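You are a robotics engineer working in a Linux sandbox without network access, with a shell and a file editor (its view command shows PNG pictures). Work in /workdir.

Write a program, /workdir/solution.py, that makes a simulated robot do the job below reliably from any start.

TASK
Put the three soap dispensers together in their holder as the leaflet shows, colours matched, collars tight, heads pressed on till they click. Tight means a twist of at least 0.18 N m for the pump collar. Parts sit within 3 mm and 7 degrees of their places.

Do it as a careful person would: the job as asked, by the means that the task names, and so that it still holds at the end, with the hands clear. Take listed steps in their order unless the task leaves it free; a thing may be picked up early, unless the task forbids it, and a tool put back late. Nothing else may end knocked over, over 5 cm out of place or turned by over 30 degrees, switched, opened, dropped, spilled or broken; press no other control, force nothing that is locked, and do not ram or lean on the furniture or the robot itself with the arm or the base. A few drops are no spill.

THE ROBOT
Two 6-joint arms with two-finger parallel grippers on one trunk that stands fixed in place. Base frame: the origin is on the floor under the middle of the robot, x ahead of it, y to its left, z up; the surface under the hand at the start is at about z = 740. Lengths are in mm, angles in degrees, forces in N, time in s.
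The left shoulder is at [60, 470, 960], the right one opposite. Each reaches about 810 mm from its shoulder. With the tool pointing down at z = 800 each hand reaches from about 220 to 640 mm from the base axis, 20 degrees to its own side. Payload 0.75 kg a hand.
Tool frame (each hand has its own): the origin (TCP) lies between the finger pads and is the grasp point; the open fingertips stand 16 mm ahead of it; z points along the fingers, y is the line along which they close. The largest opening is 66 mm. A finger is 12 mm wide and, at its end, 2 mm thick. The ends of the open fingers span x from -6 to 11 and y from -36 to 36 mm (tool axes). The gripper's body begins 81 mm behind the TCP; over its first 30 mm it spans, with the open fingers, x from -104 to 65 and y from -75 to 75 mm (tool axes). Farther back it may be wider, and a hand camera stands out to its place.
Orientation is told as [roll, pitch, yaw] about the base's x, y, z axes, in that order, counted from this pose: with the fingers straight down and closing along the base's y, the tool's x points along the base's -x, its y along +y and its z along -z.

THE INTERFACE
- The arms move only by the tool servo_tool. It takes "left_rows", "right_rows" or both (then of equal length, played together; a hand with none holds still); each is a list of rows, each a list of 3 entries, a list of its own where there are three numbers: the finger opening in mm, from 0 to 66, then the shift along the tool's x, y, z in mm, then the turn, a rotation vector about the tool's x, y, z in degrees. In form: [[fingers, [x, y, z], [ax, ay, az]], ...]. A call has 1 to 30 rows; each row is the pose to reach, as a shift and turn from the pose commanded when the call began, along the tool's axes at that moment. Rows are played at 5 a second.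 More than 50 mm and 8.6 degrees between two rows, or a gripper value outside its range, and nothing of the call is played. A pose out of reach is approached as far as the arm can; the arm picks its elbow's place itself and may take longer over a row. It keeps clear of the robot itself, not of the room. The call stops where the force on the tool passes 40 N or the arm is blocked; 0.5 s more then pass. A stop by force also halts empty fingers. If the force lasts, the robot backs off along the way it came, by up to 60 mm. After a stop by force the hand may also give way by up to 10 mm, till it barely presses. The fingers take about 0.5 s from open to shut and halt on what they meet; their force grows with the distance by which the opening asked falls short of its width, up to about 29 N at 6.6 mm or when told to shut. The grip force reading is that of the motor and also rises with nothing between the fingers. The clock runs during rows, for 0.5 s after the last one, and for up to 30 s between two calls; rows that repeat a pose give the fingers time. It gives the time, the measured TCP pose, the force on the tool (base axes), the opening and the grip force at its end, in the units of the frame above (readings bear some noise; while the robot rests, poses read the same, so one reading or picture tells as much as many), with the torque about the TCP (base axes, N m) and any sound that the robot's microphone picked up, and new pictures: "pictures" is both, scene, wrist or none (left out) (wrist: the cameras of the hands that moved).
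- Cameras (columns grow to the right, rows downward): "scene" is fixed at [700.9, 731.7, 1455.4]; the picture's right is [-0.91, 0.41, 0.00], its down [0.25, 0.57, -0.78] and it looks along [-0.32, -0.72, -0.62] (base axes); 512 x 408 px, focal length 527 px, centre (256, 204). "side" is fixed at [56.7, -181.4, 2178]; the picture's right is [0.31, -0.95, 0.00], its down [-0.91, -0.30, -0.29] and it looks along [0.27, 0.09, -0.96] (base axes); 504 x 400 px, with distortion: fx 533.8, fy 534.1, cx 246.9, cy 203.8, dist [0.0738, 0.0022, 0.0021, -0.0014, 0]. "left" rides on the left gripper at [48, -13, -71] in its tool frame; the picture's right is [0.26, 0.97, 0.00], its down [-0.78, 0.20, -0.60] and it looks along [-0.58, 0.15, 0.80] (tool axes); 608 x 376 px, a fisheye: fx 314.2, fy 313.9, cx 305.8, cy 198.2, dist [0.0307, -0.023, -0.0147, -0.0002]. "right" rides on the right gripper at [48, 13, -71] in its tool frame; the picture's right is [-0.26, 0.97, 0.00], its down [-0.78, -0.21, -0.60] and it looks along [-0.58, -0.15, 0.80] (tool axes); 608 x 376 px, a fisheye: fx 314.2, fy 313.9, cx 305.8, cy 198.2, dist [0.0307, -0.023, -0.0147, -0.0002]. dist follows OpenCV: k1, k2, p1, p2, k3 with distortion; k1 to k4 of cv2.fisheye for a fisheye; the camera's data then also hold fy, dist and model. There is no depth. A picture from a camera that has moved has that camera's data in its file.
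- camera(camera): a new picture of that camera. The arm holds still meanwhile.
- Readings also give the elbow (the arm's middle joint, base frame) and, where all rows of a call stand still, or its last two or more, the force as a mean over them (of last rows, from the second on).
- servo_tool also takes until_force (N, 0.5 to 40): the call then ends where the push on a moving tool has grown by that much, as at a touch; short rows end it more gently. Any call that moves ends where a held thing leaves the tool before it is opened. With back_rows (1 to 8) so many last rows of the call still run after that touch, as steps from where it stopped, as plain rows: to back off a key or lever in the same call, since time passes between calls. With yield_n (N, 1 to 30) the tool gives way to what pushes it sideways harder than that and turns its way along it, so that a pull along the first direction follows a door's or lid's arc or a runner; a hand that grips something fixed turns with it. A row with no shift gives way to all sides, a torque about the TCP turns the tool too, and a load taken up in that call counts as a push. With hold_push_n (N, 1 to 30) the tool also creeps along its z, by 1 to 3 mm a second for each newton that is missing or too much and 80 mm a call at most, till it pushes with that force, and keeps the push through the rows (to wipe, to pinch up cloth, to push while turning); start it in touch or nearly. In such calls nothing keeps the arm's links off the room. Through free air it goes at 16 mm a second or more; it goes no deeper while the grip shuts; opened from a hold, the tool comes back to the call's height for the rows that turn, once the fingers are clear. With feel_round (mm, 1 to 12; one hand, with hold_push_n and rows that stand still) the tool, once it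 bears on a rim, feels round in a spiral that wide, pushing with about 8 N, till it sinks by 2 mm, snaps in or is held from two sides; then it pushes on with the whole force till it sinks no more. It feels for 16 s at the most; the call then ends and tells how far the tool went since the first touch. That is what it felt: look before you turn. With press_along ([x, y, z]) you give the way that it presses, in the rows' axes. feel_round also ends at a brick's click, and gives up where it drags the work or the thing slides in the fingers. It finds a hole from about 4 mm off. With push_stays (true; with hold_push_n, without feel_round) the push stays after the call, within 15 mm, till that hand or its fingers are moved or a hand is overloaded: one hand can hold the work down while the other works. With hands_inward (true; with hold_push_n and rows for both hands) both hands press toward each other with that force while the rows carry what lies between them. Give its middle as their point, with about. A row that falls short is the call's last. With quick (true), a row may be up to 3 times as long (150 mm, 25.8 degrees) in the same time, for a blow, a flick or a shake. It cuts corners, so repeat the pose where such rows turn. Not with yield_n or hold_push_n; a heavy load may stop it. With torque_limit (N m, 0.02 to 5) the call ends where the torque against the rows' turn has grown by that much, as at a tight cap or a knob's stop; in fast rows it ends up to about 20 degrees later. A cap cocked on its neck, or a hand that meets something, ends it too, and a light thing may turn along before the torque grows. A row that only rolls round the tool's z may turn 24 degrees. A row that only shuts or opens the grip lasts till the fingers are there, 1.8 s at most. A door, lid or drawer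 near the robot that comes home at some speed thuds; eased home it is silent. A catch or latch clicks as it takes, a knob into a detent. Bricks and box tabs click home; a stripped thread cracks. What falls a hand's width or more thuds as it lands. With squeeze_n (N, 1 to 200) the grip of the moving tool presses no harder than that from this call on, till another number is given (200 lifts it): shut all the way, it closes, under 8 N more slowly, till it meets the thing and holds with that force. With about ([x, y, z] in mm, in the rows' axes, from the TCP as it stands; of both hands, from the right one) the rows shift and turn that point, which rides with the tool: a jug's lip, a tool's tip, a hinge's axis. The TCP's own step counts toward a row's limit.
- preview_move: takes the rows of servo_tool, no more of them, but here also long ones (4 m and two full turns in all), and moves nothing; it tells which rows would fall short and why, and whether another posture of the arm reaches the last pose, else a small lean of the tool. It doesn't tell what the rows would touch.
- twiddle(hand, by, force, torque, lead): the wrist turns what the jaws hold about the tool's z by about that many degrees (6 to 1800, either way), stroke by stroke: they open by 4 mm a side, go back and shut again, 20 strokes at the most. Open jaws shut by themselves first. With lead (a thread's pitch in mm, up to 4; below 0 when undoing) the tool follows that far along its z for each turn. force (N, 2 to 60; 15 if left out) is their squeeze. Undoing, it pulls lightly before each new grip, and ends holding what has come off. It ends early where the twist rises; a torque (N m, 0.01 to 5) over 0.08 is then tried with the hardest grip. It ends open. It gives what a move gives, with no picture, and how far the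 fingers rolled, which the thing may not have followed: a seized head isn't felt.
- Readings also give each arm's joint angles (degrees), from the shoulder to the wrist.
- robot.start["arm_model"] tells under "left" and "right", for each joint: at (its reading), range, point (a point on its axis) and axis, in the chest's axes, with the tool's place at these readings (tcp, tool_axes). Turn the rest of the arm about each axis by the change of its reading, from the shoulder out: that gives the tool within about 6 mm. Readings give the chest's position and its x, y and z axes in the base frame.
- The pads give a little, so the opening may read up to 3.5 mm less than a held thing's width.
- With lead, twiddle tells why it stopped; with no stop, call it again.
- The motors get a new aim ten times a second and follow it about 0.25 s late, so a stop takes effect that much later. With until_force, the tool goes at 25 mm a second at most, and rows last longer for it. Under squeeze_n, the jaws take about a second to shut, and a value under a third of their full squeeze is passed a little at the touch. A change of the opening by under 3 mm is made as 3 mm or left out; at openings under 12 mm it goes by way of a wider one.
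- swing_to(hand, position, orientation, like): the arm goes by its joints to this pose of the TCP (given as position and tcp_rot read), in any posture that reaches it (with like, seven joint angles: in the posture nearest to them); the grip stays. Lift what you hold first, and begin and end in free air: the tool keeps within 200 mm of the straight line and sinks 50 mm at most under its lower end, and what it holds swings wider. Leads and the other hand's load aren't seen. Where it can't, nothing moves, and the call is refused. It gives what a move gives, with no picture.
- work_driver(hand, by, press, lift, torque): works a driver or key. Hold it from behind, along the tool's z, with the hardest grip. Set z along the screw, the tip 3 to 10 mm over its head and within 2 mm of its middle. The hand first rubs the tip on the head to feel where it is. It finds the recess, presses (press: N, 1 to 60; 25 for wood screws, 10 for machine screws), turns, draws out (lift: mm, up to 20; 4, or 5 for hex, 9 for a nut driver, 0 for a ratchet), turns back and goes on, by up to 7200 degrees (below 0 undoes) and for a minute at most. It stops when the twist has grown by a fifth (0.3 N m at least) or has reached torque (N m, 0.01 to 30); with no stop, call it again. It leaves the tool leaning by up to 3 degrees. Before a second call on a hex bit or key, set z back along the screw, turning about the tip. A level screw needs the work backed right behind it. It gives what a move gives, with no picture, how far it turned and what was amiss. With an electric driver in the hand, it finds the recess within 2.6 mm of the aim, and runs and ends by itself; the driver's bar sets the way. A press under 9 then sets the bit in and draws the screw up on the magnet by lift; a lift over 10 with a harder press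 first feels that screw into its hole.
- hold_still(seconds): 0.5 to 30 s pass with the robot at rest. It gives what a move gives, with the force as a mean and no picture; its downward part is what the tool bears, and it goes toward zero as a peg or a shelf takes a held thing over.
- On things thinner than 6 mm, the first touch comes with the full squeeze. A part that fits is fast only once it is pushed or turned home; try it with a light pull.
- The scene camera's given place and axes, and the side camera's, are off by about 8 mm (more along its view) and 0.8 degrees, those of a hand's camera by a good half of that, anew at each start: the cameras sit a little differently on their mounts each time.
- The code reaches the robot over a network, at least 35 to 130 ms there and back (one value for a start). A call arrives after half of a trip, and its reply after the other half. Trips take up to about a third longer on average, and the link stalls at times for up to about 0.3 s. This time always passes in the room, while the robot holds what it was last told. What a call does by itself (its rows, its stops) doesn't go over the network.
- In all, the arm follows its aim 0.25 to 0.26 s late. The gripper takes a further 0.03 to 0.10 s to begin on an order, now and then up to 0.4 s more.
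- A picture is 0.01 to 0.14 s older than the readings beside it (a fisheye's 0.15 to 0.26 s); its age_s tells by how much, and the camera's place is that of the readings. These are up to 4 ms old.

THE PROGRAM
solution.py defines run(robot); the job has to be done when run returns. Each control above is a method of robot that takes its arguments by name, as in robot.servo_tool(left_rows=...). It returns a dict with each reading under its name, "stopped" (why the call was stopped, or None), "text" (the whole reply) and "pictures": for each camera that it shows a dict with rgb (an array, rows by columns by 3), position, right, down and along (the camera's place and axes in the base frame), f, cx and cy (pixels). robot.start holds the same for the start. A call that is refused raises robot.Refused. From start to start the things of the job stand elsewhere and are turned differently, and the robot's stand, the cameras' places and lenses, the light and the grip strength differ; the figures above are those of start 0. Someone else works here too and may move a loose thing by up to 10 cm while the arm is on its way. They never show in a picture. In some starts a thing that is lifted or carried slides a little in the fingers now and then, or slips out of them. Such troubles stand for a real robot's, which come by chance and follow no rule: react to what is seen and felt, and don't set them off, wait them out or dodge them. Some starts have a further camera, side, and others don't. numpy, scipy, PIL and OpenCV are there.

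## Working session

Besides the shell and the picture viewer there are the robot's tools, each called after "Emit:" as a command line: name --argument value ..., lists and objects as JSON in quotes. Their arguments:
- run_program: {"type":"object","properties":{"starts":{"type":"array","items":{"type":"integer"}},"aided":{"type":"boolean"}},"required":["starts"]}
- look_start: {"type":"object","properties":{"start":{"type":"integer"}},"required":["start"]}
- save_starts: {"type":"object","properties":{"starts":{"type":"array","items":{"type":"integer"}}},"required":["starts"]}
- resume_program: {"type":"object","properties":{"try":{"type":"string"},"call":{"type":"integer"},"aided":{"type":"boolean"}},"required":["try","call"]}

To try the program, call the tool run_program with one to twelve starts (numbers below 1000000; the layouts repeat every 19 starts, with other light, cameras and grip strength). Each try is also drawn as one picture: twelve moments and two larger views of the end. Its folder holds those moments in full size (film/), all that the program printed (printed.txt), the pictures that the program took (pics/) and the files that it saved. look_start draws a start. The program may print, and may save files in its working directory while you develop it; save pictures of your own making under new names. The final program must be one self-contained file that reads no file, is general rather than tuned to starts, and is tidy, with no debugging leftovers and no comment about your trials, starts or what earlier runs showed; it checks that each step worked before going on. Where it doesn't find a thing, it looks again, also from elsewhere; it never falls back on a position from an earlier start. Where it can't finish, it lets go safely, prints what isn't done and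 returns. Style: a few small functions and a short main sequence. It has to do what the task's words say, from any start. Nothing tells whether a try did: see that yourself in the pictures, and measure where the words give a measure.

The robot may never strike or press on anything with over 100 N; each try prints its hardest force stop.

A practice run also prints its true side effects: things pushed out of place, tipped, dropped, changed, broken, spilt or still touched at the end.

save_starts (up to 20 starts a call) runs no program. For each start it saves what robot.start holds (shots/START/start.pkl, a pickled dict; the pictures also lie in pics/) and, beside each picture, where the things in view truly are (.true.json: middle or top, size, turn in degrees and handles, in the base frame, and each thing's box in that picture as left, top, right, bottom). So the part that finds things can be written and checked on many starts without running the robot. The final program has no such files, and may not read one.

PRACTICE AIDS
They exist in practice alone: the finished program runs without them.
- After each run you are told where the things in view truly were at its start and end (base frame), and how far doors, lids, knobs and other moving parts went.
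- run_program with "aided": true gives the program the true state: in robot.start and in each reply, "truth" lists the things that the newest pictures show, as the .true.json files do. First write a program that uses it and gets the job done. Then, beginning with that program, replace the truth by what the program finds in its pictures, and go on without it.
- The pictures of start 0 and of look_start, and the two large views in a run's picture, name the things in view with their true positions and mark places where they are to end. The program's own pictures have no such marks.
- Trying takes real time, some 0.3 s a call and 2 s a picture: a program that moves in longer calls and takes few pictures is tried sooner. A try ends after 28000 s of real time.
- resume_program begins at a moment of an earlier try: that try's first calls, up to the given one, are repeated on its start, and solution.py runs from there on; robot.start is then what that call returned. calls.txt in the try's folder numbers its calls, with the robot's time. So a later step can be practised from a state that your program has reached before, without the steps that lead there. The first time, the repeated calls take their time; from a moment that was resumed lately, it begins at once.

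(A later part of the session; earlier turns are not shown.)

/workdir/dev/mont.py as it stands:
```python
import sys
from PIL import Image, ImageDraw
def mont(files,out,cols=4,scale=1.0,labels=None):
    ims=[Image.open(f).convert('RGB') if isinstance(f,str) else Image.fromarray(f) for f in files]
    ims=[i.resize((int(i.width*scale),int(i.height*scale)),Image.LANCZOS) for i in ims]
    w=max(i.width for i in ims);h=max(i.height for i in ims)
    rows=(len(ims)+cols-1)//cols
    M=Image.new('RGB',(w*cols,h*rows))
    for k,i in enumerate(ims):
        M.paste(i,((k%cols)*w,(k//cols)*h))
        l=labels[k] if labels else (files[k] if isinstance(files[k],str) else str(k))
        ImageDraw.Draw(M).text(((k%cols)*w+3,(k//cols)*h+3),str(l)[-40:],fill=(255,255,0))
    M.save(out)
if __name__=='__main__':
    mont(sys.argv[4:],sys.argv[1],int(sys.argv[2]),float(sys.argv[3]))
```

Emit:
run_program --starts '[212,213,214,215,216,217,218,219,220,221,222,223]'

```text
start 212: the program ran to its end; ended at 1853 s after 1144 calls; force stops 0; side effects: none; picture: runs/035_start212/film.png
truly, at the start (base frame, mm): cream holder middle [502.0, -61.0, 757.0], turned -172.0 degrees; orange bottle middle [322.0, 231.0, 785.0], turned 115.0 degrees; pump insert middle [520.0, -256.0, 803.0], turned 78.0 degrees; orange name plate middle [408.0, 203.0, 761.0], turned -102.0 degrees; green bottle middle [598.0, 110.0, 785.0], turned 30.0 degrees; pump insert middle [511.0, -300.0, 803.0], turned 78.0 degrees; green name plate middle [435.0, 332.0, 761.0], turned -102.0 degrees; blue bottle middle [572.0, 330.0, 785.0], turned 57.0 degrees; pump insert middle [502.0, -344.0, 803.0], turned 78.0 degrees; blue name plate middle [421.0, 267.0, 761.0], turned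 -102.0 degrees; pump collar middle [596.0, -166.0, 748.0], turned 175.0 degrees; orange pump head middle [375.0, -369.0, 749.0], turned -153.0 degrees; pump collar middle [328.0, -142.0, 748.0], turned 96.0 degrees; green pump head middle [392.0, -165.0, 749.0], turned -62.0 degrees; pump collar middle [410.0, -244.0, 748.0], turned 47.0 degrees; blue pump head middle [342.0, -234.0, 749.0], turned 111.0 degrees
truly, at the end (base frame, mm): cream holder middle [371.0, -41.0, 757.0], turned -80.0 degrees; orange bottle middle [372.0, 40.0, 795.0], turned 100.0 degrees; pump insert middle [371.0, 40.0, 821.0], turned 88.0 degrees; orange name plate middle [320.0, 32.0, 767.0], turned -80.0 degrees; green bottle middle [385.0, -39.0, 795.0], turned 10.0 degrees; pump insert middle [399.0, -117.0, 821.0], turned 96.0 degrees; green name plate middle [334.0, -48.0, 767.0], turned 99.0 degrees; blue bottle middle [399.0, -117.0, 795.0], turned 10.0 degrees; pump insert middle [384.0, -39.0, 821.0], turned 119.0 degrees; blue name plate middle [347.0, -126.0, 767.0], turned 99.0 degrees; pump collar middle [399.0, -117.0, 837.0], turned -164.0 degrees; orange pump head middle [361.0, 38.0, 871.0], turned -81.0 degrees; pump collar middle [372.0, 40.0, 837.0], turned -143.0 degrees; green pump head middle [374.0, -41.0, 872.0], turned -80.0 degrees; pump collar middle [385.0, -39.0, 837.0], turned 70.0 degrees; blue pump head middle [388.0, -119.0, 871.0], turned -81.0 degrees
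Trouble: the bottle (green) is not where it should be.
Not done: nothing

start 213: the program ran to its end; ended at 1744 s after 1132 calls; force stops 0; side effects: none; picture: runs/035_start213/film.png
truly, at the start (base frame, mm): cream holder middle [472.0, 11.0, 757.0], turned -93.0 degrees; orange bottle middle [598.0, 33.0, 785.0], turned 133.0 degrees; pump insert middle [519.0, -185.0, 803.0], turned 67.0 degrees; orange name plate middle [384.0, 210.0, 761.0], turned -92.0 degrees; green bottle middle [545.0, 274.0, 785.0], turned 38.0 degrees; pump insert middle [501.0, -226.0, 803.0], turned 67.0 degrees; green name plate middle [389.0, 342.0, 761.0], turned -92.0 degrees; blue bottle middle [305.0, 309.0, 785.0], turned 154.0 degrees; pump insert middle [484.0, -268.0, 803.0], turned 67.0 degrees; blue name plate middle [386.0, 276.0, 761.0], turned -92.0 degrees; pump collar middle [383.0, -300.0, 748.0], turned -171.0 degrees; orange pump head middle [630.0, -233.0, 749.0], turned -110.0 degrees; pump collar middle [622.0, -60.0, 748.0], turned 61.0 degrees; green pump head middle [590.0, -410.0, 749.0], turned -24.0 degrees; pump collar middle [324.0, 15.0, 748.0], turned -155.0 degrees; blue pump head middle [375.0, -179.0, 749.0], turned 54.0 degrees
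truly, at the end (base frame, mm): cream holder middle [380.0, -40.0, 757.0], turned -80.0 degrees; orange bottle middle [380.0, 41.0, 795.0], turned 100.0 degrees; pump insert middle [408.0, -115.0, 821.0], turned 75.0 degrees; orange name plate middle [329.0, 32.0, 767.0], turned 100.0 degrees; green bottle middle [394.0, -37.0, 795.0], turned 10.0 degrees; pump insert middle [380.0, 40.0, 821.0], turned 88.0 degrees; green name plate middle [343.0, -47.0, 767.0], turned 100.0 degrees; blue bottle middle [408.0, -116.0, 795.0], turned 10.0 degrees; pump insert middle [394.0, -37.0, 821.0], turned -51.0 degrees; blue name plate middle [357.0, -125.0, 767.0], turned -80.0 degrees; pump collar middle [394.0, -37.0, 837.0], turned -61.0 degrees; orange pump head middle [369.0, 39.0, 871.0], turned -81.0 degrees; pump collar middle [408.0, -116.0, 837.0], turned -175.0 degrees; green pump head middle [383.0, -39.0, 871.0], turned -81.0 degrees; pump collar middle [380.0, 41.0, 837.0], turned -146.0 degrees; blue pump head middle [397.0, -117.0, 872.0], turned -81.0 degrees
Not done: nothing

start 214: the program ran to its end; ended at 1843 s after 1186 calls; force stops 0; side effects: none; picture: runs/035_start214/film.png
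truly, at the start (base frame, mm): cream holder middle [412.0, -72.0, 757.0], turned -1.0 degrees; orange bottle middle [611.0, -19.0, 785.0], turned -88.0 degrees; pump insert middle [590.0, -294.0, 803.0], turned 106.0 degrees; orange name plate middle [401.0, 149.0, 761.0], turned -109.0 degrees; green bottle middle [586.0, 275.0, 785.0], turned 37.0 degrees; pump insert middle [602.0, -337.0, 803.0], turned 106.0 degrees; green name plate middle [445.0, 274.0, 761.0], turned -109.0 degrees; blue bottle middle [511.0, 47.0, 785.0], turned -111.0 degrees; pump insert middle [615.0, -380.0, 803.0], turned 106.0 degrees; blue name plate middle [423.0, 211.0, 761.0], turned -109.0 degrees; pump collar middle [454.0, -398.0, 748.0], turned -100.0 degrees; orange pump head middle [323.0, -248.0, 749.0], turned 136.0 degrees; pump collar middle [380.0, 47.0, 748.0], turned -48.0 degrees; green pump head middle [557.0, -203.0, 749.0], turned -46.0 degrees; pump collar middle [455.0, -200.0, 748.0], turned 5.0 degrees; blue pump head middle [403.0, -298.0, 749.0], turned -154.0 degrees
truly, at the end (base frame, mm): cream holder middle [372.0, -58.0, 757.0], turned -78.0 degrees; orange bottle middle [369.0, 23.0, 795.0], turned 12.0 degrees; pump insert middle [370.0, 23.0, 821.0], turned 156.0 degrees; orange name plate middle [318.0, 12.0, 767.0], turned -79.0 degrees; green bottle middle [385.0, -56.0, 795.0], turned 12.0 degrees; pump insert middle [385.0, -56.0, 821.0], turned 133.0 degrees; green name plate middle [335.0, -67.0, 767.0], turned -78.0 degrees; blue bottle middle [401.0, -134.0, 795.0], turned -78.0 degrees; pump insert middle [401.0, -135.0, 821.0], turned 131.0 degrees; blue name plate middle [351.0, -144.0, 767.0], turned -78.0 degrees; pump collar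 middle [385.0, -56.0, 837.0], turned -67.0 degrees; orange pump head middle [359.0, 20.0, 871.0], turned -78.0 degrees; pump collar middle [401.0, -134.0, 837.0], turned -84.0 degrees; green pump head middle [375.0, -58.0, 871.0], turned -78.0 degrees; pump collar middle [369.0, 23.0, 837.0], turned 12.0 degrees; blue pump head middle [391.0, -137.0, 872.0], turned -78.0 degrees
Not done: nothing

start 215: the program ran to its end; ended at 1571 s after 1016 calls; force stops 0; side effects: none; picture: runs/035_start215/film.png
truly, at the start (base frame, mm): cream holder middle [509.0, -95.0, 757.0], turned -119.0 degrees; orange bottle middle [477.0, 108.0, 785.0], turned 19.0 degrees; pump insert middle [563.0, -287.0, 803.0], turned 87.0 degrees; orange name plate middle [346.0, 113.0, 761.0], turned -77.0 degrees; green bottle middle [418.0, 368.0, 785.0], turned 10.0 degrees; pump insert middle [560.0, -332.0, 803.0], turned 87.0 degrees; green name plate middle [316.0, 242.0, 761.0], turned -77.0 degrees; blue bottle middle [550.0, 203.0, 785.0], turned -172.0 degrees; pump insert middle [557.0, -377.0, 803.0], turned 87.0 degrees; blue name plate middle [331.0, 177.0, 761.0], turned -77.0 degrees; pump collar middle [454.0, -412.0, 748.0], turned 128.0 degrees; orange pump head middle [366.0, -298.0, 749.0], turned -137.0 degrees; pump collar middle [391.0, -504.0, 748.0], turned -27.0 degrees; green pump head middle [399.0, -425.0, 749.0], turned 173.0 degrees; pump collar middle [468.0, -508.0, 748.0], turned -119.0 degrees; blue pump head middle [395.0, -360.0, 749.0], turned 87.0 degrees
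truly, at the end (base frame, mm): cream holder middle [382.0, -116.0, 757.0], turned -101.0 degrees; orange bottle middle [411.0, -40.0, 795.0], turned 79.0 degrees; pump insert middle [411.0, -40.0, 821.0], turned 128.0 degrees; orange name plate middle [361.0, -29.0, 767.0], turned -101.0 degrees; green bottle middle [395.0, -119.0, 795.0], turned 79.0 degrees; pump insert middle [395.0, -119.0, 821.0], turned 123.0 degrees; green name plate middle [345.0, -108.0, 767.0], turned 79.0 degrees; blue bottle middle [379.0, -197.0, 795.0], turned 169.0 degrees; pump insert middle [379.0, -198.0, 821.0], turned 122.0 degrees; blue name plate middle [329.0, -186.0, 767.0], turned -101.0 degrees; pump collar middle [379.0, -197.0, 837.0], turned 159.0 degrees; orange pump head middle [401.0, -38.0, 872.0], turned -102.0 degrees; pump collar middle [411.0, -40.0, 837.0], turned 17.0 degrees; green pump head middle [384.0, -117.0, 871.0], turned -101.0 degrees; pump collar middle [395.0, -119.0, 837.0], turned -75.0 degrees; blue pump head middle [369.0, -196.0, 872.0], turned -101.0 degrees
Not done: nothing

start 216: the program ran to its end; ended at 1622 s after 1053 calls; force stops 0; side effects: none; picture: runs/035_start216/film.png
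truly, at the start (base frame, mm): cream holder middle [347.0, -103.0, 757.0], turned -79.0 degrees; orange bottle middle [411.0, 340.0, 785.0], turned 54.0 degrees; pump insert middle [478.0, -346.0, 803.0], turned 96.0 degrees; orange name plate middle [426.0, 117.0, 761.0], turned -112.0 degrees; green bottle middle [543.0, -38.0, 785.0], turned -13.0 degrees; pump insert middle [482.0, -390.0, 803.0], turned 96.0 degrees; green name plate middle [475.0, 240.0, 761.0], turned -112.0 degrees; blue bottle middle [571.0, 129.0, 785.0], turned 34.0 degrees; pump insert middle [487.0, -435.0, 803.0], turned 96.0 degrees; blue name plate middle [450.0, 179.0, 761.0], turned -112.0 degrees; pump collar middle [506.0, -246.0, 748.0], turned -44.0 degrees; orange pump head middle [431.0, -525.0, 749.0], turned 91.0 degrees; pump collar middle [277.0, -464.0, 748.0], turned 99.0 degrees; green pump head middle [396.0, -301.0, 749.0], turned -31.0 degrees; pump collar middle [518.0, -124.0, 748.0], turned 109.0 degrees; blue pump head middle [593.0, -229.0, 749.0], turned -22.0 degrees
truly, at the end (base frame, mm): cream holder middle [365.0, -120.0, 757.0], turned -78.0 degrees; orange bottle middle [362.0, -39.0, 795.0], turned 12.0 degrees; pump insert middle [363.0, -39.0, 821.0], turned 139.0 degrees; orange name plate middle [311.0, -50.0, 767.0], turned -79.0 degrees; green bottle middle [379.0, -116.0, 795.0], turned -168.0 degrees; pump insert middle [379.0, -117.0, 821.0], turned 123.0 degrees; green name plate middle [328.0, -127.0, 767.0], turned -79.0 degrees; blue bottle middle [394.0, -195.0, 795.0], turned 12.0 degrees; pump insert middle [394.0, -195.0, 821.0], turned 148.0 degrees; blue name plate middle [343.0, -205.0, 767.0], turned -78.0 degrees; pump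 collar middle [379.0, -116.0, 837.0], turned -45.0 degrees; orange pump head middle [352.0, -41.0, 871.0], turned -78.0 degrees; pump collar middle [394.0, -195.0, 837.0], turned 132.0 degrees; green pump head middle [368.0, -119.0, 872.0], turned -78.0 degrees; pump collar middle [362.0, -39.0, 837.0], turned 116.0 degrees; blue pump head middle [384.0, -197.0, 872.0], turned -78.0 degrees
Not done: nothing

start 217: the program ran to its end; ended at 1762 s after 1111 calls; force stops 0; side effects: none; picture: runs/035_start217/film.png
truly, at the start (base frame, mm): cream holder middle [415.0, -134.0, 757.0], turned -105.0 degrees; orange bottle middle [579.0, -143.0, 785.0], turned 111.0 degrees; pump insert middle [460.0, -321.0, 803.0], turned 87.0 degrees; orange name plate middle [269.0, -19.0, 761.0], turned -97.0 degrees; green bottle middle [525.0, 88.0, 785.0], turned -89.0 degrees; pump insert middle [458.0, -366.0, 803.0], turned 87.0 degrees; green name plate middle [285.0, 112.0, 761.0], turned -97.0 degrees; blue bottle middle [481.0, 325.0, 785.0], turned 134.0 degrees; pump insert middle [456.0, -411.0, 803.0], turned 87.0 degrees; blue name plate middle [277.0, 46.0, 761.0], turned -97.0 degrees; pump collar middle [452.0, -476.0, 748.0], turned -90.0 degrees; orange pump head middle [307.0, -411.0, 749.0], turned -80.0 degrees; pump collar middle [291.0, -229.0, 748.0], turned 26.0 degrees; green pump head middle [573.0, -296.0, 749.0], turned 27.0 degrees; pump collar middle [664.0, -384.0, 748.0], turned 5.0 degrees; blue pump head middle [361.0, -472.0, 749.0], turned 135.0 degrees
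truly, at the end (base frame, mm): cream holder middle [378.0, -44.0, 757.0], turned -91.0 degrees; orange bottle middle [394.0, 36.0, 795.0], turned 179.0 degrees; pump insert middle [394.0, 35.0, 821.0], turned 128.0 degrees; orange name plate middle [342.0, 38.0, 767.0], turned -91.0 degrees; green bottle middle [392.0, -44.0, 795.0], turned 179.0 degrees; pump insert middle [392.0, -44.0, 821.0], turned 135.0 degrees; green name plate middle [339.0, -42.0, 767.0], turned 89.0 degrees; blue bottle middle [390.0, -124.0, 795.0], turned 179.0 degrees; pump insert middle [389.0, -125.0, 821.0], turned 116.0 degrees; blue name plate middle [338.0, -122.0, 767.0], turned 89.0 degrees; pump collar middle [392.0, -44.0, 837.0], turned -128.0 degrees; orange pump head middle [383.0, 35.0, 872.0], turned -90.0 degrees; pump collar middle [394.0, 36.0, 837.0], turned 19.0 degrees; green pump head middle [381.0, -43.0, 871.0], turned -91.0 degrees; pump collar middle [390.0, -124.0, 837.0], turned 34.0 degrees; blue pump head middle [378.0, -125.0, 872.0], turned -91.0 degrees
Not done: nothing

start 218: the program ran to its end; ended at 2013 s after 1188 calls; force stops 0; side effects: none; picture: runs/035_start218/film.png
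truly, at the start (base frame, mm): cream holder middle [454.0, -17.0, 757.0], turned -88.0 degrees; orange bottle middle [553.0, 316.0, 785.0], turned -133.0 degrees; pump insert middle [507.0, -205.0, 803.0], turned 75.0 degrees; orange name plate middle [289.0, 244.0, 761.0], turned -110.0 degrees; green bottle middle [511.0, 458.0, 785.0], turned 143.0 degrees; pump insert middle [495.0, -248.0, 803.0], turned 75.0 degrees; green name plate middle [335.0, 368.0, 761.0], turned -110.0 degrees; blue bottle middle [615.0, 138.0, 785.0], turned -14.0 degrees; pump insert middle [483.0, -292.0, 803.0], turned 75.0 degrees; blue name plate middle [312.0, 306.0, 761.0], turned -110.0 degrees; pump collar middle [381.0, 161.0, 748.0], turned -5.0 degrees; orange pump head middle [347.0, 23.0, 749.0], turned 116.0 degrees; pump collar middle [569.0, -75.0, 748.0], turned -50.0 degrees; green pump head middle [322.0, 108.0, 749.0], turned 146.0 degrees; pump collar middle [339.0, -110.0, 748.0], turned 65.0 degrees; blue pump head middle [332.0, -359.0, 749.0], turned 104.0 degrees
truly, at the end (base frame, mm): cream holder middle [372.0, -48.0, 757.0], turned -81.0 degrees; orange bottle middle [373.0, 33.0, 795.0], turned -171.0 degrees; pump insert middle [373.0, 33.0, 821.0], turned 111.0 degrees; orange name plate middle [322.0, 24.0, 767.0], turned 99.0 degrees; green bottle middle [386.0, -46.0, 795.0], turned 99.0 degrees; pump insert middle [386.0, -45.0, 821.0], turned 101.0 degrees; green name plate middle [335.0, -54.0, 767.0], turned 99.0 degrees; blue bottle middle [399.0, -125.0, 795.0], turned -81.0 degrees; pump insert middle [399.0, -125.0, 821.0], turned 79.0 degrees; blue name plate middle [348.0, -132.0, 767.0], turned 99.0 degrees; pump collar middle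 [373.0, 33.0, 837.0], turned -12.0 degrees; orange pump head middle [362.0, 31.0, 871.0], turned -81.0 degrees; pump collar middle [399.0, -125.0, 837.0], turned -61.0 degrees; green pump head middle [375.0, -47.0, 871.0], turned -81.0 degrees; pump collar middle [386.0, -46.0, 837.0], turned 27.0 degrees; blue pump head middle [388.0, -126.0, 872.0], turned -81.0 degrees
Trouble: the collar (green) is not where it should be.
Not done: nothing

start 219: the program ran to its end; ended at 1899 s after 1201 calls; force stops 0; side effects: none; picture: runs/035_start219/film.png
truly, at the start (base frame, mm): cream holder middle [458.0, -47.0, 757.0], turned -92.0 degrees; orange bottle middle [305.0, -30.0, 785.0], turned -105.0 degrees; pump insert middle [429.0, -289.0, 803.0], turned 96.0 degrees; orange name plate middle [443.0, 168.0, 761.0], turned -77.0 degrees; green bottle middle [603.0, 224.0, 785.0], turned 24.0 degrees; pump insert middle [433.0, -334.0, 803.0], turned 96.0 degrees; green name plate middle [414.0, 297.0, 761.0], turned -77.0 degrees; blue bottle middle [570.0, -19.0, 785.0], turned 165.0 degrees; pump insert middle [438.0, -378.0, 803.0], turned 96.0 degrees; blue name plate middle [429.0, 232.0, 761.0], turned -77.0 degrees; pump collar middle [343.0, -155.0, 748.0], turned -123.0 degrees; orange pump head middle [311.0, -489.0, 749.0], turned 93.0 degrees; pump collar middle [309.0, -291.0, 748.0], turned -143.0 degrees; green pump head middle [345.0, -368.0, 749.0], turned 64.0 degrees; pump collar middle [340.0, -222.0, 748.0], turned 65.0 degrees; blue pump head middle [522.0, -281.0, 749.0], turned -57.0 degrees
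truly, at the end (base frame, mm): cream holder middle [374.0, -37.0, 757.0], turned -82.0 degrees; orange bottle middle [378.0, 44.0, 795.0], turned -172.0 degrees; pump insert middle [378.0, 43.0, 821.0], turned 24.0 degrees; orange name plate middle [326.0, 37.0, 767.0], turned -82.0 degrees; green bottle middle [389.0, -34.0, 795.0], turned 8.0 degrees; pump insert middle [399.0, -115.0, 821.0], turned 128.0 degrees; green name plate middle [337.0, -42.0, 767.0], turned 98.0 degrees; blue bottle middle [399.0, -115.0, 795.0], turned 8.0 degrees; pump insert middle [389.0, -35.0, 821.0], turned 131.0 degrees; blue name plate middle [348.0, -121.0, 767.0], turned 98.0 degrees; pump collar middle [399.0, -115.0, 837.0], turned -44.0 degrees; orange pump head middle [367.0, 42.0, 872.0], turned -83.0 degrees; pump collar middle [389.0, -34.0, 837.0], turned -125.0 degrees; green pump head middle [378.0, -36.0, 872.0], turned -82.0 degrees; pump collar middle [378.0, 44.0, 837.0], turned 151.0 degrees; blue pump head middle [388.0, -117.0, 871.0], turned -83.0 degrees
Trouble: the bottle (orange) is not where it should be.
Not done: nothing

start 220: the program ran to its end; ended at 4186 s after 2385 calls; force stops 0; side effects: none; picture: runs/035_start220/film.png
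truly, at the start (base frame, mm): cream holder middle [509.0, 85.0, 757.0], turned -112.0 degrees; orange bottle middle [426.0, 293.0, 785.0], turned -143.0 degrees; pump insert middle [466.0, -143.0, 803.0], turned 106.0 degrees; orange name plate middle [298.0, 131.0, 761.0], turned -99.0 degrees; green bottle middle [507.0, 383.0, 785.0], turned 62.0 degrees; pump insert middle [479.0, -186.0, 803.0], turned 106.0 degrees; green name plate middle [319.0, 261.0, 761.0], turned -99.0 degrees; blue bottle middle [298.0, 455.0, 785.0], turned -12.0 degrees; pump insert middle [491.0, -230.0, 803.0], turned 106.0 degrees; blue name plate middle [308.0, 196.0, 761.0], turned -99.0 degrees; pump collar middle [347.0, -274.0, 748.0], turned -29.0 degrees; orange pump head middle [278.0, -259.0, 749.0], turned -154.0 degrees; pump collar middle [271.0, -161.0, 748.0], turned 21.0 degrees; green pump head middle [369.0, -177.0, 749.0], turned -123.0 degrees; pump collar middle [577.0, -169.0, 748.0], turned 28.0 degrees; blue pump head middle [690.0, -285.0, 749.0], turned 24.0 degrees
truly, at the end (base frame, mm): cream holder middle [363.0, -19.0, 757.0], turned -112.0 degrees; orange bottle middle [405.0, 51.0, 795.0], turned -111.0 degrees; pump insert middle [406.0, 51.0, 821.0], turned 130.0 degrees; orange name plate middle [357.0, 69.0, 767.0], turned -111.0 degrees; green bottle middle [376.0, -23.0, 795.0], turned 69.0 degrees; pump insert middle [376.0, -24.0, 821.0], turned 133.0 degrees; green name plate middle [328.0, -5.0, 767.0], turned -111.0 degrees; blue bottle middle [347.0, -99.0, 795.0], turned 159.0 degrees; pump insert middle [347.0, -98.0, 821.0], turned 132.0 degrees; blue name plate middle [298.0, 61.0, 757.0], turned 180.0 degrees; pump collar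 middle [347.0, -99.0, 837.0], turned -8.0 degrees; orange pump head middle [395.0, 55.0, 871.0], turned -110.0 degrees; pump collar middle [376.0, -23.0, 837.0], turned -7.0 degrees; green pump head middle [303.0, -55.0, 768.0], turned 68.0 degrees; pump collar middle [405.0, 51.0, 837.0], turned -30.0 degrees; blue pump head middle [337.0, -94.0, 871.0], turned -111.0 degrees
Trouble: the pump head (orange) is not where it should be.
Trouble: the pump head (green) is not where it should be.
The pump head (green) is not found.
Trouble: the name plate (blue) does not go in.
Trouble: the name plate (blue) does not go in.
Trouble: the name plate (blue) does not go in.
Trouble: the name plate (blue) is not seen in the fingers.
Trouble: the name plate (blue) does not go in.
Trouble: the name plate (blue) does not go in.
Not done: pump head (green), name plate (blue)

start 221: the program ran to its end; ended at 1829 s after 1171 calls; force stops 0; side effects: none; picture: runs/035_start221/film.png
truly, at the start (base frame, mm): cream holder middle [489.0, 23.0, 757.0], turned -88.0 degrees; orange bottle middle [532.0, 261.0, 785.0], turned 53.0 degrees; pump insert middle [498.0, -198.0, 803.0], turned 100.0 degrees; orange name plate middle [326.0, 223.0, 761.0], turned -91.0 degrees; green bottle middle [636.0, 433.0, 785.0], turned 145.0 degrees; pump insert middle [506.0, -243.0, 803.0], turned 100.0 degrees; green name plate middle [327.0, 355.0, 761.0], turned -91.0 degrees; blue bottle middle [340.0, 106.0, 785.0], turned 47.0 degrees; pump insert middle [514.0, -287.0, 803.0], turned 100.0 degrees; blue name plate middle [327.0, 289.0, 761.0], turned -91.0 degrees; pump collar middle [407.0, -191.0, 748.0], turned -26.0 degrees; orange pump head middle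 [416.0, -367.0, 749.0], turned 179.0 degrees; pump collar middle [415.0, -274.0, 748.0], turned 163.0 degrees; green pump head middle [610.0, -76.0, 749.0], turned -34.0 degrees; pump collar middle [523.0, -437.0, 748.0], turned -33.0 degrees; blue pump head middle [744.0, -273.0, 749.0], turned 177.0 degrees
truly, at the end (base frame, mm): cream holder middle [366.0, -44.0, 757.0], turned -81.0 degrees; orange bottle middle [367.0, 37.0, 795.0], turned 9.0 degrees; pump insert middle [366.0, 38.0, 821.0], turned 121.0 degrees; orange name plate middle [316.0, 29.0, 767.0], turned 99.0 degrees; green bottle middle [380.0, -41.0, 795.0], turned 99.0 degrees; pump insert middle [394.0, -119.0, 821.0], turned 113.0 degrees; green name plate middle [329.0, -49.0, 767.0], turned 100.0 degrees; blue bottle middle [393.0, -120.0, 795.0], turned -81.0 degrees; pump insert middle [381.0, -41.0, 821.0], turned 135.0 degrees; blue name plate middle [342.0, -128.0, 767.0], turned -81.0 degrees; pump collar middle [367.0, 37.0, 837.0], turned -21.0 degrees; orange pump head middle [356.0, 36.0, 872.0], turned -80.0 degrees; pump collar middle [380.0, -41.0, 837.0], turned -177.0 degrees; green pump head middle [370.0, -43.0, 872.0], turned -81.0 degrees; pump collar middle [393.0, -120.0, 837.0], turned 2.0 degrees; blue pump head middle [383.0, -121.0, 871.0], turned -81.0 degrees
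Not done: nothing

start 222: the program ran to its end; ended at 2218 s after 1350 calls; force stops 0; side effects: none; picture: runs/035_start222/film.png
truly, at the start (base frame, mm): cream holder middle [356.0, -34.0, 757.0], turned 99.0 degrees; orange bottle middle [516.0, -15.0, 785.0], turned 120.0 degrees; pump insert middle [435.0, -257.0, 803.0], turned 82.0 degrees; orange name plate middle [392.0, 175.0, 761.0], turned -92.0 degrees; green bottle middle [561.0, 295.0, 785.0], turned 128.0 degrees; pump insert middle [428.0, -302.0, 803.0], turned 82.0 degrees; green name plate middle [398.0, 307.0, 761.0], turned -92.0 degrees; blue bottle middle [497.0, 125.0, 785.0], turned 49.0 degrees; pump insert middle [422.0, -346.0, 803.0], turned 82.0 degrees; blue name plate middle [395.0, 241.0, 761.0], turned -92.0 degrees; pump collar middle [603.0, -81.0, 748.0], turned -118.0 degrees; orange pump head middle [590.0, -436.0, 749.0], turned -8.0 degrees; pump collar middle [336.0, -409.0, 748.0], turned -173.0 degrees; green pump head middle [542.0, -376.0, 749.0], turned 65.0 degrees; pump collar middle [586.0, -241.0, 748.0], turned -110.0 degrees; blue pump head middle [522.0, -115.0, 749.0], turned 74.0 degrees
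truly, at the end (base frame, mm): cream holder middle [376.0, -38.0, 757.0], turned -79.0 degrees; orange bottle middle [374.0, 43.0, 795.0], turned -169.0 degrees; pump insert middle [406.0, -114.0, 821.0], turned 87.0 degrees; orange name plate middle [323.0, 33.0, 767.0], turned 101.0 degrees; green bottle middle [390.0, -35.0, 795.0], turned -78.0 degrees; pump insert middle [390.0, -35.0, 821.0], turned 103.0 degrees; green name plate middle [339.0, -46.0, 767.0], turned 102.0 degrees; blue bottle middle [406.0, -114.0, 795.0], turned 11.0 degrees; pump insert middle [374.0, 43.0, 821.0], turned 126.0 degrees; blue name plate middle [355.0, -124.0, 767.0], turned -79.0 degrees; pump collar middle [406.0, -114.0, 837.0], turned 12.0 degrees; orange pump head middle [363.0, 40.0, 872.0], turned -78.0 degrees; pump collar middle [390.0, -35.0, 837.0], turned -138.0 degrees; green pump head middle [379.0, -37.0, 872.0], turned -79.0 degrees; pump collar middle [374.0, 43.0, 837.0], turned -93.0 degrees; blue pump head middle [396.0, -116.0, 872.0], turned -79.0 degrees
Trouble: the collar (blue) is not where it should be.
Trouble: the left arm stopped: stopped in row 7 (left hand): the held thing left the tool; the commanded pose is now the measured one.
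Not done: nothing

start 223: the program ran to its end; ended at 2765 s after 1519 calls; force stops 2, the hardest at 49 N; side effects: none; picture: runs/035_start223/film.png
truly, at the start (base frame, mm): cream holder middle [482.0, 20.0, 757.0], turned -85.0 degrees; orange bottle middle [614.0, 79.0, 785.0], turned -146.0 degrees; pump insert middle [479.0, -163.0, 803.0], turned 100.0 degrees; orange name plate middle [471.0, 261.0, 761.0], turned -98.0 degrees; green bottle middle [703.0, 360.0, 785.0], turned 110.0 degrees; pump insert middle [486.0, -208.0, 803.0], turned 100.0 degrees; green name plate middle [489.0, 392.0, 761.0], turned -98.0 degrees; blue bottle middle [617.0, -9.0, 785.0], turned -4.0 degrees; pump insert middle [494.0, -252.0, 803.0], turned 100.0 degrees; blue name plate middle [480.0, 327.0, 761.0], turned -98.0 degrees; pump collar middle [588.0, -276.0, 748.0], turned 46.0 degrees; orange pump head middle [311.0, -363.0, 749.0], turned 4.0 degrees; pump collar middle [384.0, -170.0, 748.0], turned 119.0 degrees; green pump head middle [593.0, -107.0, 749.0], turned -126.0 degrees; pump collar middle [613.0, -344.0, 748.0], turned -63.0 degrees; blue pump head middle [339.0, -26.0, 749.0], turned -124.0 degrees
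truly, at the end (base frame, mm): cream holder middle [369.0, -34.0, 757.0], turned -86.0 degrees; orange bottle middle [379.0, 46.0, 795.0], turned -176.0 degrees; pump insert middle [378.0, 46.0, 821.0], turned 136.0 degrees; orange name plate middle [327.0, 44.0, 767.0], turned -86.0 degrees; green bottle middle [384.0, -34.0, 795.0], turned 94.0 degrees; pump insert middle [384.0, -34.0, 821.0], turned 114.0 degrees; green name plate middle [332.0, -36.0, 767.0], turned -86.0 degrees; blue bottle middle [412.0, -202.0, 788.0], turned 22.0 degrees; pump insert middle [407.0, -204.0, 814.0], turned 132.0 degrees; blue name plate middle [337.0, -116.0, 767.0], turned 94.0 degrees; pump collar middle [384.0, -34.0, 837.0], turned 61.0 degrees; orange pump head middle [367.0, 46.0, 871.0], turned -86.0 degrees; pump collar middle [379.0, 46.0, 837.0], turned 89.0 degrees; green pump head middle [373.0, -34.0, 872.0], turned -87.0 degrees; pump collar middle [405.0, -205.0, 830.0], turned -15.0 degrees; blue pump head middle [390.0, -200.0, 862.0], turned -131.0 degrees
Trouble: the pump head (orange) is not where it should be.
Trouble: the pump head (blue) is not where it should be.
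Trouble: the collar (blue) is not where it should be.
Trouble: the right arm stopped: stopped in row 30 (right hand): the force on the tool passed its limit at 49 N (the readings are from after the stop); the commanded pose is now the measured one.
Trouble: the right arm stopped: stopped in row 6 (right hand): the force on the tool passed its limit at 48 N (the readings are from after the stop); the commanded pose is now the measured one.
The pump head (blue) is not found.
Not done: pump head (blue)
```

View /workdir/runs/035_start220/film.png

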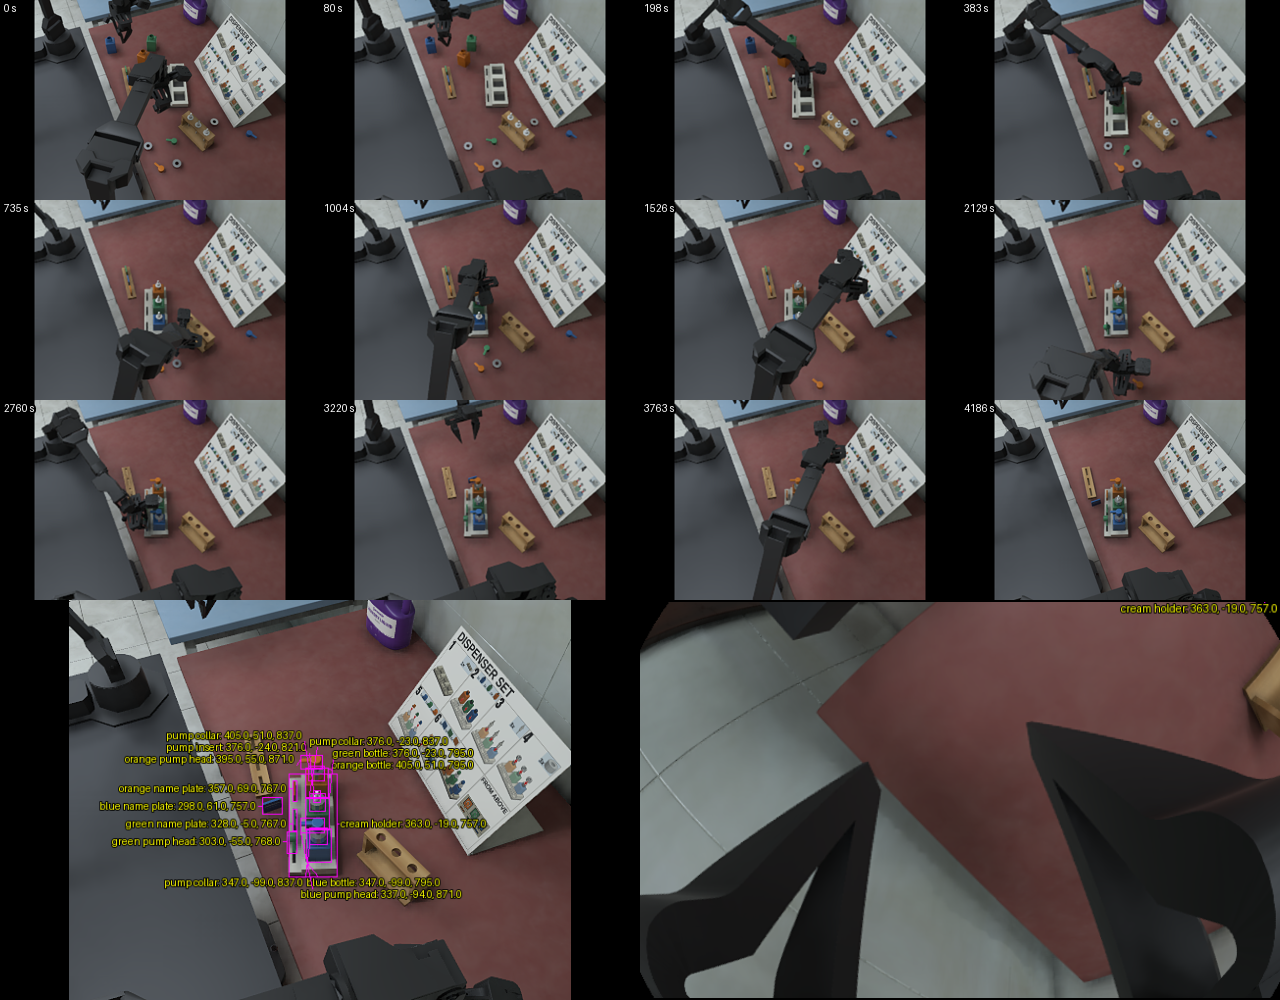

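View /workdir/runs/035_start223/film.png

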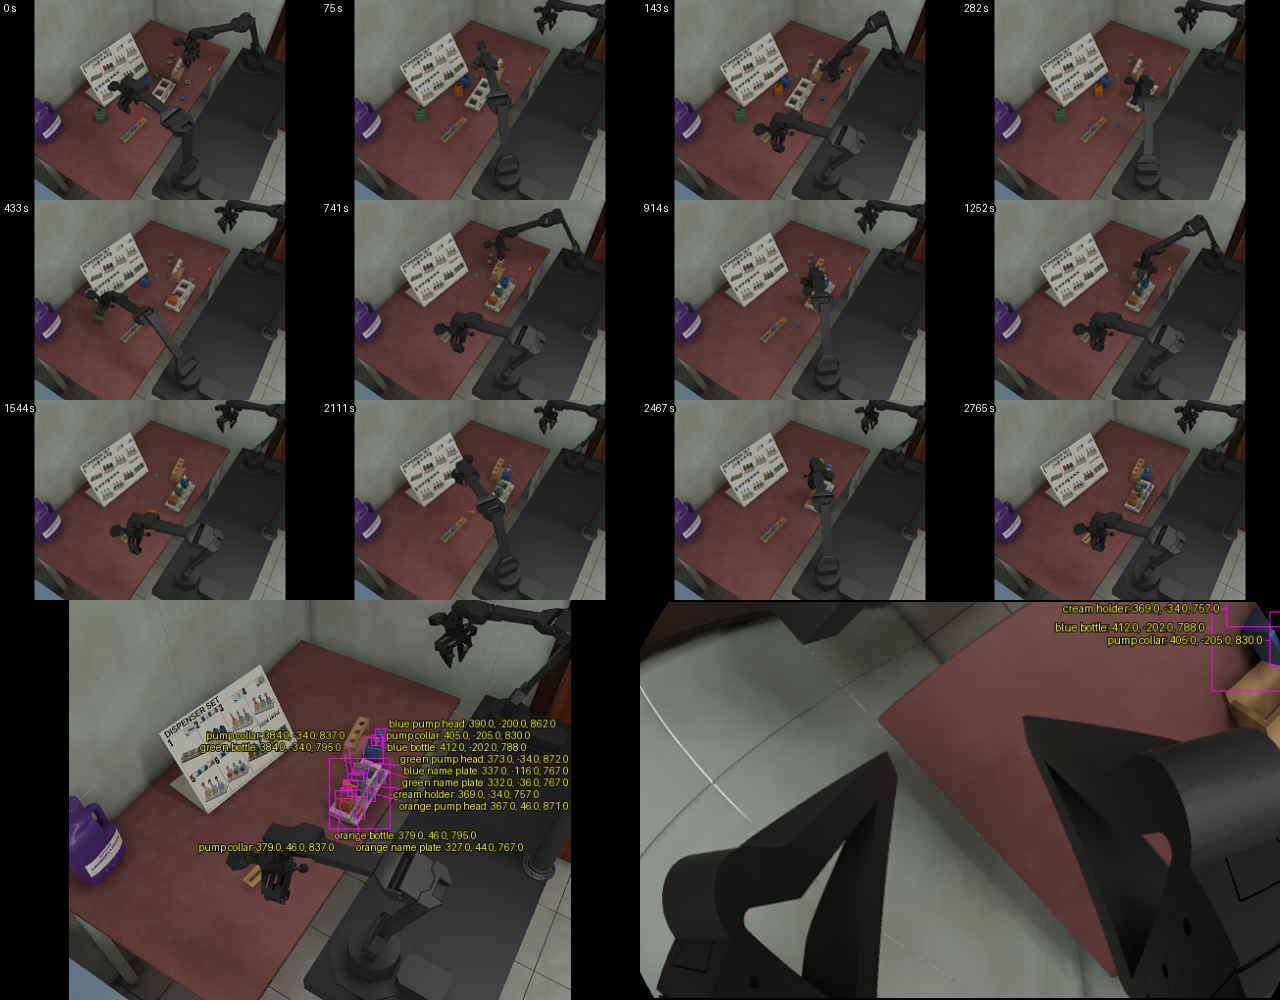

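```bash
cd /workdir && cat dev/pp.py dev/pq.py dev/pv.py; ls runs/035_start220; ls runs/035_start220/pics | wc -l; head -5 runs/035_start220/calls.txt | cut -c1-400
```

```text
"""python dev/pp.py RUN from to [cols] [scale] : montage of the program's pictures"""
import sys,glob,re,numpy as np,cv2; sys.path.insert(0,'/workdir/dev')
from mont import mont
r,a,b=sys.argv[1],int(sys.argv[2]),int(sys.argv[3]);F=sorted((int(re.search(r'/(\d+)_\w+.png',f)[1]),f) for f in glob.glob(f'/workdir/runs/{r}/pics/*.png'))
F=[x for x in F if a<=x[0]<=b];print([n for n,_ in F])
if len(sys.argv)>4: mont([(255*(cv2.imread(f)[...,::-1]/255)**.75).astype(np.uint8) for _,f in F],'/workdir/v/a.png',int(sys.argv[4]),float(sys.argv[5]),[n for n,_ in F])
"""python dev/pq.py cols scale RUN n n n RUN n n.. : montage of chosen pictures"""
import sys,glob,re,numpy as np,cv2; sys.path.insert(0,'/workdir/dev')
from mont import mont
F=[]
for a in sys.argv[3:]:
    if '_' in a: r=a
    else: F.append((r[-3:]+' '+a,[f for f in glob.glob(f'/workdir/runs/{r}/pics/{int(a):03d}_*.png')][0]))
mont([(255*(cv2.imread(f)[...,::-1]/255)**.75).astype(np.uint8) for _,f in F],'/workdir/v/a.png',int(sys.argv[1]),float(sys.argv[2]),[n for n,_ in F])
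"""exec: benches and views from the pics of a run without logs. B,V=firstp(run); v=picview(B,run,n,width)"""
exec(open('/workdir/dev/sn.py').read())
import json,re,time
def piclist(run): return sorted((int(m[1]),m[2]) for f in glob.glob(f'/workdir/runs/{run}/pics/*.png') if (m:=re.search(r'/(\d+)_(left|right).png',f)) and int(m[1]))
def picview(B,run,n,width=66):
    side=dict(piclist(run))[n];f=f'/workdir/runs/{run}/pics/{n:03d}_{side}';p=json.load(open(f+'.json'));p['rgb']=cv2.imread(f+'.png')[...,::-1]
    a=next(a for a in B.arms if a.side==side);a.motors=a.solve(camera_pose(p)@inv(a.nominal_eye));a.width=width;v=View(a,p);v.n=n;return v
def surv(B,run,first): return [picview(B,run,n) for n,_ in [x for x in piclist(run) if x[0]>=first][:20]]
def firstp(run,parts=True):
    B=Bench(NS(start=pickle.load(open(f'/workdir/shots/{run.split("start")[1]}/start.pkl','rb'))));V=surv(B,run,0);calibrate(B,V)
    if parts: find_parts(B,V);map_table(B,V)
    return B,V
def seat(B,*shapes):
    for p in B.parts:
        if p.shape in shapes: p.pose=B.holder.pose@p.seat;p.done=True
calls.txt
film
film.png
pics
printed.txt
solution.py
926
1 4.6 s servo_tool
2 9.7 s servo_tool
3 10.5 s servo_tool
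4 14.3 s servo_tool
5 15.1 s servo_tool
```

Emit:
save_starts --starts '[220,223,212,218,219,222]'

```text
shots/220: start.pkl, pics/000_scene.true.json, pics/000_right.true.json, pics/000_left.true.json, pics/000_side.true.json
shots/223: start.pkl, pics/000_scene.true.json, pics/000_right.true.json, pics/000_left.true.json, pics/000_side.true.json
shots/212: start.pkl, pics/000_scene.true.json, pics/000_right.true.json, pics/000_left.true.json, pics/000_side.true.json
shots/218: start.pkl, pics/000_scene.true.json, pics/000_right.true.json, pics/000_left.true.json, pics/000_side.true.json
shots/219: start.pkl, pics/000_scene.true.json, pics/000_right.true.json, pics/000_left.true.json, pics/000_side.true.json
shots/222: start.pkl, pics/000_scene.true.json, pics/000_right.true.json, pics/000_left.true.json, pics/000_side.true.json
```

```bash
cd /workdir && cat runs/035_start220/printed.txt | head; python dev/pp.py 035_start220 0 5000 | fold -w 200; python dev/pp.py 035_start223 0 5000 | fold -w 200; cat dev/sn.py | head -40
```

```text
Trouble: the pump head (orange) is not where it should be.
Trouble: the pump head (green) is not where it should be.
The pump head (green) is not found.
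Trouble: the name plate (blue) does not go in.
Trouble: the name plate (blue) does not go in.
Trouble: the name plate (blue) does not go in.
Trouble: the name plate (blue) is not seen in the fingers.
Trouble: the name plate (blue) does not go in.
Trouble: the name plate (blue) does not go in.
Not done: pump head (green), name plate (blue)
[0, 0, 0, 0, 4, 6, 9, 12, 15, 18, 21, 23, 26, 29, 32, 34, 37, 40, 42, 45, 48, 50, 53, 56, 59, 71, 85, 90, 101, 103, 106, 108, 110, 112, 115, 117, 119, 122, 124, 126, 131, 133, 146, 149, 165, 167, 197,
 200, 213, 215, 234, 236, 250, 252, 277, 280, 294, 296, 327, 332, 343, 346, 386, 388, 400, 402, 440, 442, 456, 458, 493, 495, 507, 521, 523, 535, 537, 562, 647, 652, 664, 666, 686, 763, 765, 779, 781,
 802, 882, 884, 887, 889, 891, 893, 895, 897, 899, 901, 903, 905, 907, 909, 911, 914, 916, 918, 920, 922, 924, 926, 928, 941, 943, 973, 975, 977, 979, 981, 983, 986, 988, 990, 992, 994, 996, 998, 1000
, 1002, 1004, 1006, 1008, 1010, 1012, 1014, 1017, 1019, 1021, 1023, 1025, 1027, 1029, 1031, 1033, 1035, 1037, 1039, 1041, 1043, 1045, 1047, 1049, 1051, 1054, 1056, 1058, 1060, 1062, 1064, 1066, 1068, 
1070, 1072, 1074, 1076, 1078, 1081, 1083, 1085, 1087, 1089, 1091, 1093, 1095, 1097, 1100, 1102, 1104, 1106, 1108, 1110, 1113, 1115, 1117, 1119, 1122, 1124, 1126, 1128, 1130, 1132, 1134, 1136, 1138, 11
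40, 1142, 1153, 1166, 1168, 1180, 1182, 1206, 1208, 1211, 1224, 1226, 1253, 1256, 1258, 1269, 1271, 1298, 1300, 1310, 1312, 1333, 1335, 1346, 1348, 1356, 1358, 1367, 1369, 1375, 1377, 1387, 1389, 1396
, 1398, 1406, 1408, 1420, 1422, 1434, 1436, 1448, 1464, 1469, 1471, 1473, 1475, 1477, 1479, 1481, 1483, 1485, 1487, 1489, 1491, 1493, 1495, 1497, 1499, 1501, 1503, 1505, 1507, 1510, 1520, 1523, 1534, 
1536, 1547, 1549, 1561, 1563, 1574, 1576, 1588, 1590, 1603, 1605, 1617, 1619, 1633, 1635, 1645, 1660, 1664, 1666, 1668, 1670, 1672, 1674, 1676, 1678, 1680, 1682, 1684, 1686, 1688, 1690, 1692, 1694, 16
96, 1698, 1701, 1703, 1706, 1716, 1718, 1723, 1725, 1730, 1732, 1737, 1739, 1751, 1753, 1764, 1766, 1777, 1779, 1792, 1794, 1808, 1810, 1823, 1839, 1843, 1845, 1847, 1849, 1851, 1853, 1855, 1857, 1859
, 1861, 1863, 1865, 1867, 1869, 1871, 1873, 1875, 1877, 1879, 1881, 1885, 1897, 1899, 1911, 1913, 1926, 1928, 1939, 1941, 1954, 1956, 1967, 1969, 1980, 1982, 1994, 1996, 2007, 2009, 2012, 2028, 2032, 
2034, 2036, 2038, 2040, 2042, 2044, 2046, 2048, 2050, 2052, 2054, 2056, 2058, 2060, 2062, 2064, 2066, 2068, 2070, 2073, 2084, 2086, 2097, 2099, 2110, 2112, 2124, 2126, 2136, 2138, 2150, 2152, 2163, 21
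65, 2177, 2179, 2191, 2193, 2205, 2222, 2227, 2229, 2231, 2234, 2236, 2238, 2240, 2242, 2244, 2246, 2249, 2251, 2253, 2255, 2257, 2259, 2261, 2263, 2265, 2267, 2270, 2282, 2284, 2292, 2294, 2305, 2307
, 2318, 2320, 2331, 2333, 2345, 2347, 2360, 2362, 2374, 2376, 2388, 2390, 2402, 2417, 2421, 2423, 2425, 2427, 2429, 2431, 2433, 2435, 2437, 2439, 2441, 2443, 2445, 2447, 2449, 2451, 2453, 2455, 2457, 
2459, 2461, 2465]
[0, 0, 0, 0, 4, 6, 9, 12, 15, 18, 21, 23, 26, 29, 32, 34, 37, 40, 43, 46, 49, 51, 54, 57, 60, 73, 88, 93, 108, 121, 124, 138, 140, 142, 145, 147, 149, 152, 154, 156, 158, 161, 163, 165, 167, 169, 172,
 174, 176, 178, 181, 183, 185, 187, 189, 192, 194, 196, 198, 200, 203, 205, 207, 209, 211, 213, 216, 218, 220, 222, 224, 229, 231, 243, 245, 274, 276, 290, 292, 320, 326, 339, 355, 361, 372, 374, 403,
 408, 420, 422, 461, 463, 474, 476, 511, 513, 525, 527, 560, 562, 574, 576, 598, 681, 685, 697, 700, 720, 806, 808, 820, 822, 844, 928, 931, 943, 957, 962, 966, 968, 970, 973, 975, 977, 979, 981, 983,
 985, 987, 989, 991, 993, 995, 997, 999, 1001, 1003, 1006, 1009, 1020, 1034, 1036, 1048, 1050, 1075, 1077, 1081, 1093, 1095, 1125, 1129, 1131, 1133, 1135, 1137, 1139, 1141, 1143, 1146, 1148, 1150, 115
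2, 1154, 1156, 1158, 1160, 1162, 1164, 1166, 1168, 1170, 1183, 1185, 1194, 1196, 1198, 1200, 1202, 1204, 1206, 1208, 1210, 1212, 1215, 1217, 1219, 1221, 1223, 1225, 1227, 1229, 1232, 1234, 1236, 1238,
 1240, 1242, 1244, 1246, 1248, 1250, 1252, 1254, 1256, 1258, 1260, 1262, 1264, 1267, 1269, 1271, 1273, 1275, 1277, 1279, 1281, 1283, 1285, 1287, 1289, 1291, 1293, 1295, 1297, 1299, 1301, 1304, 1306, 1
308, 1310, 1312, 1314, 1316, 1318, 1320, 1322, 1324, 1326, 1328, 1330, 1332, 1334, 1336, 1338, 1340, 1343, 1345, 1347, 1349, 1351, 1353, 1355, 1357, 1359, 1372, 1374, 1403, 1407, 1409, 1420, 1422, 144
3, 1445, 1458, 1475, 1477, 1489, 1492, 1516, 1518, 1530, 1545, 1550, 1563, 1565, 1588, 1590, 1593]
"""exec: snapshot helpers. B,V=at(run,snap,[calls]) gives the bench at the snapshot and views at these calls"""
exec(open('/workdir/dev/dv.py').read())
exec(open('/workdir/dev/rec.py').read())
REC=NS(n=0,clock=0);np.set_printoptions(precision=2,suppress=True,linewidth=200)
say=lambda *a:0
@functools.lru_cache(2)
def log(run): return {l['n']:l for l in load('/workdir/runs/'+run) if l['name']!='note'}
def snaps(run): return sorted(int(f.split('snap')[-1][:-4]) for f in glob.glob(f'/workdir/runs/{run}/snap*.pkl'))
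def at(run,n,ns):
    B=restore(None,run,n);V=[]
    for k in ns:
        r=log(run)[k]['r']
        for a in B.arms:
            if a.side in r.get('pictures',{}): v=mkview(a,r);v.n=k;v.truth=r.get('truth');V.append(v)
    return B,V
def show(items,scale=1,cols=2,out='/workdir/v/a.png',box=None):
    ims=[]
    for v,things in items:
        im=draw(v,np.zeros((0,3)),scale)
        for t,c in zip(things,itertools.cycle([(255,0,255),(0,255,255),(255,255,0)])): im=draw(v,place(inv(v.pose)@t.pose,v.outline(t.shape,t.pose,[])[0]),scale,c,im)
        ims.append(im if box is None else im[int(box[1]*scale):int(box[3]*scale),int(box[0]*scale):int(box[2]*scale)])
    mont(ims,out,cols,1,[v.n for v,_ in items])
```

```bash
cd /workdir && python dev/pq.py 3 0.8 035_start220 882 884 928 941 943 973 && cp v/a.png v/b.png && python dev/pq.py 4 0.62 035_start223 931 943 957 962 1009 1020 1034 1036 1048 1050 1075 1077 1081 1093 1095 1125 1170 1183 1185 1194
```

```text
(no output)
```

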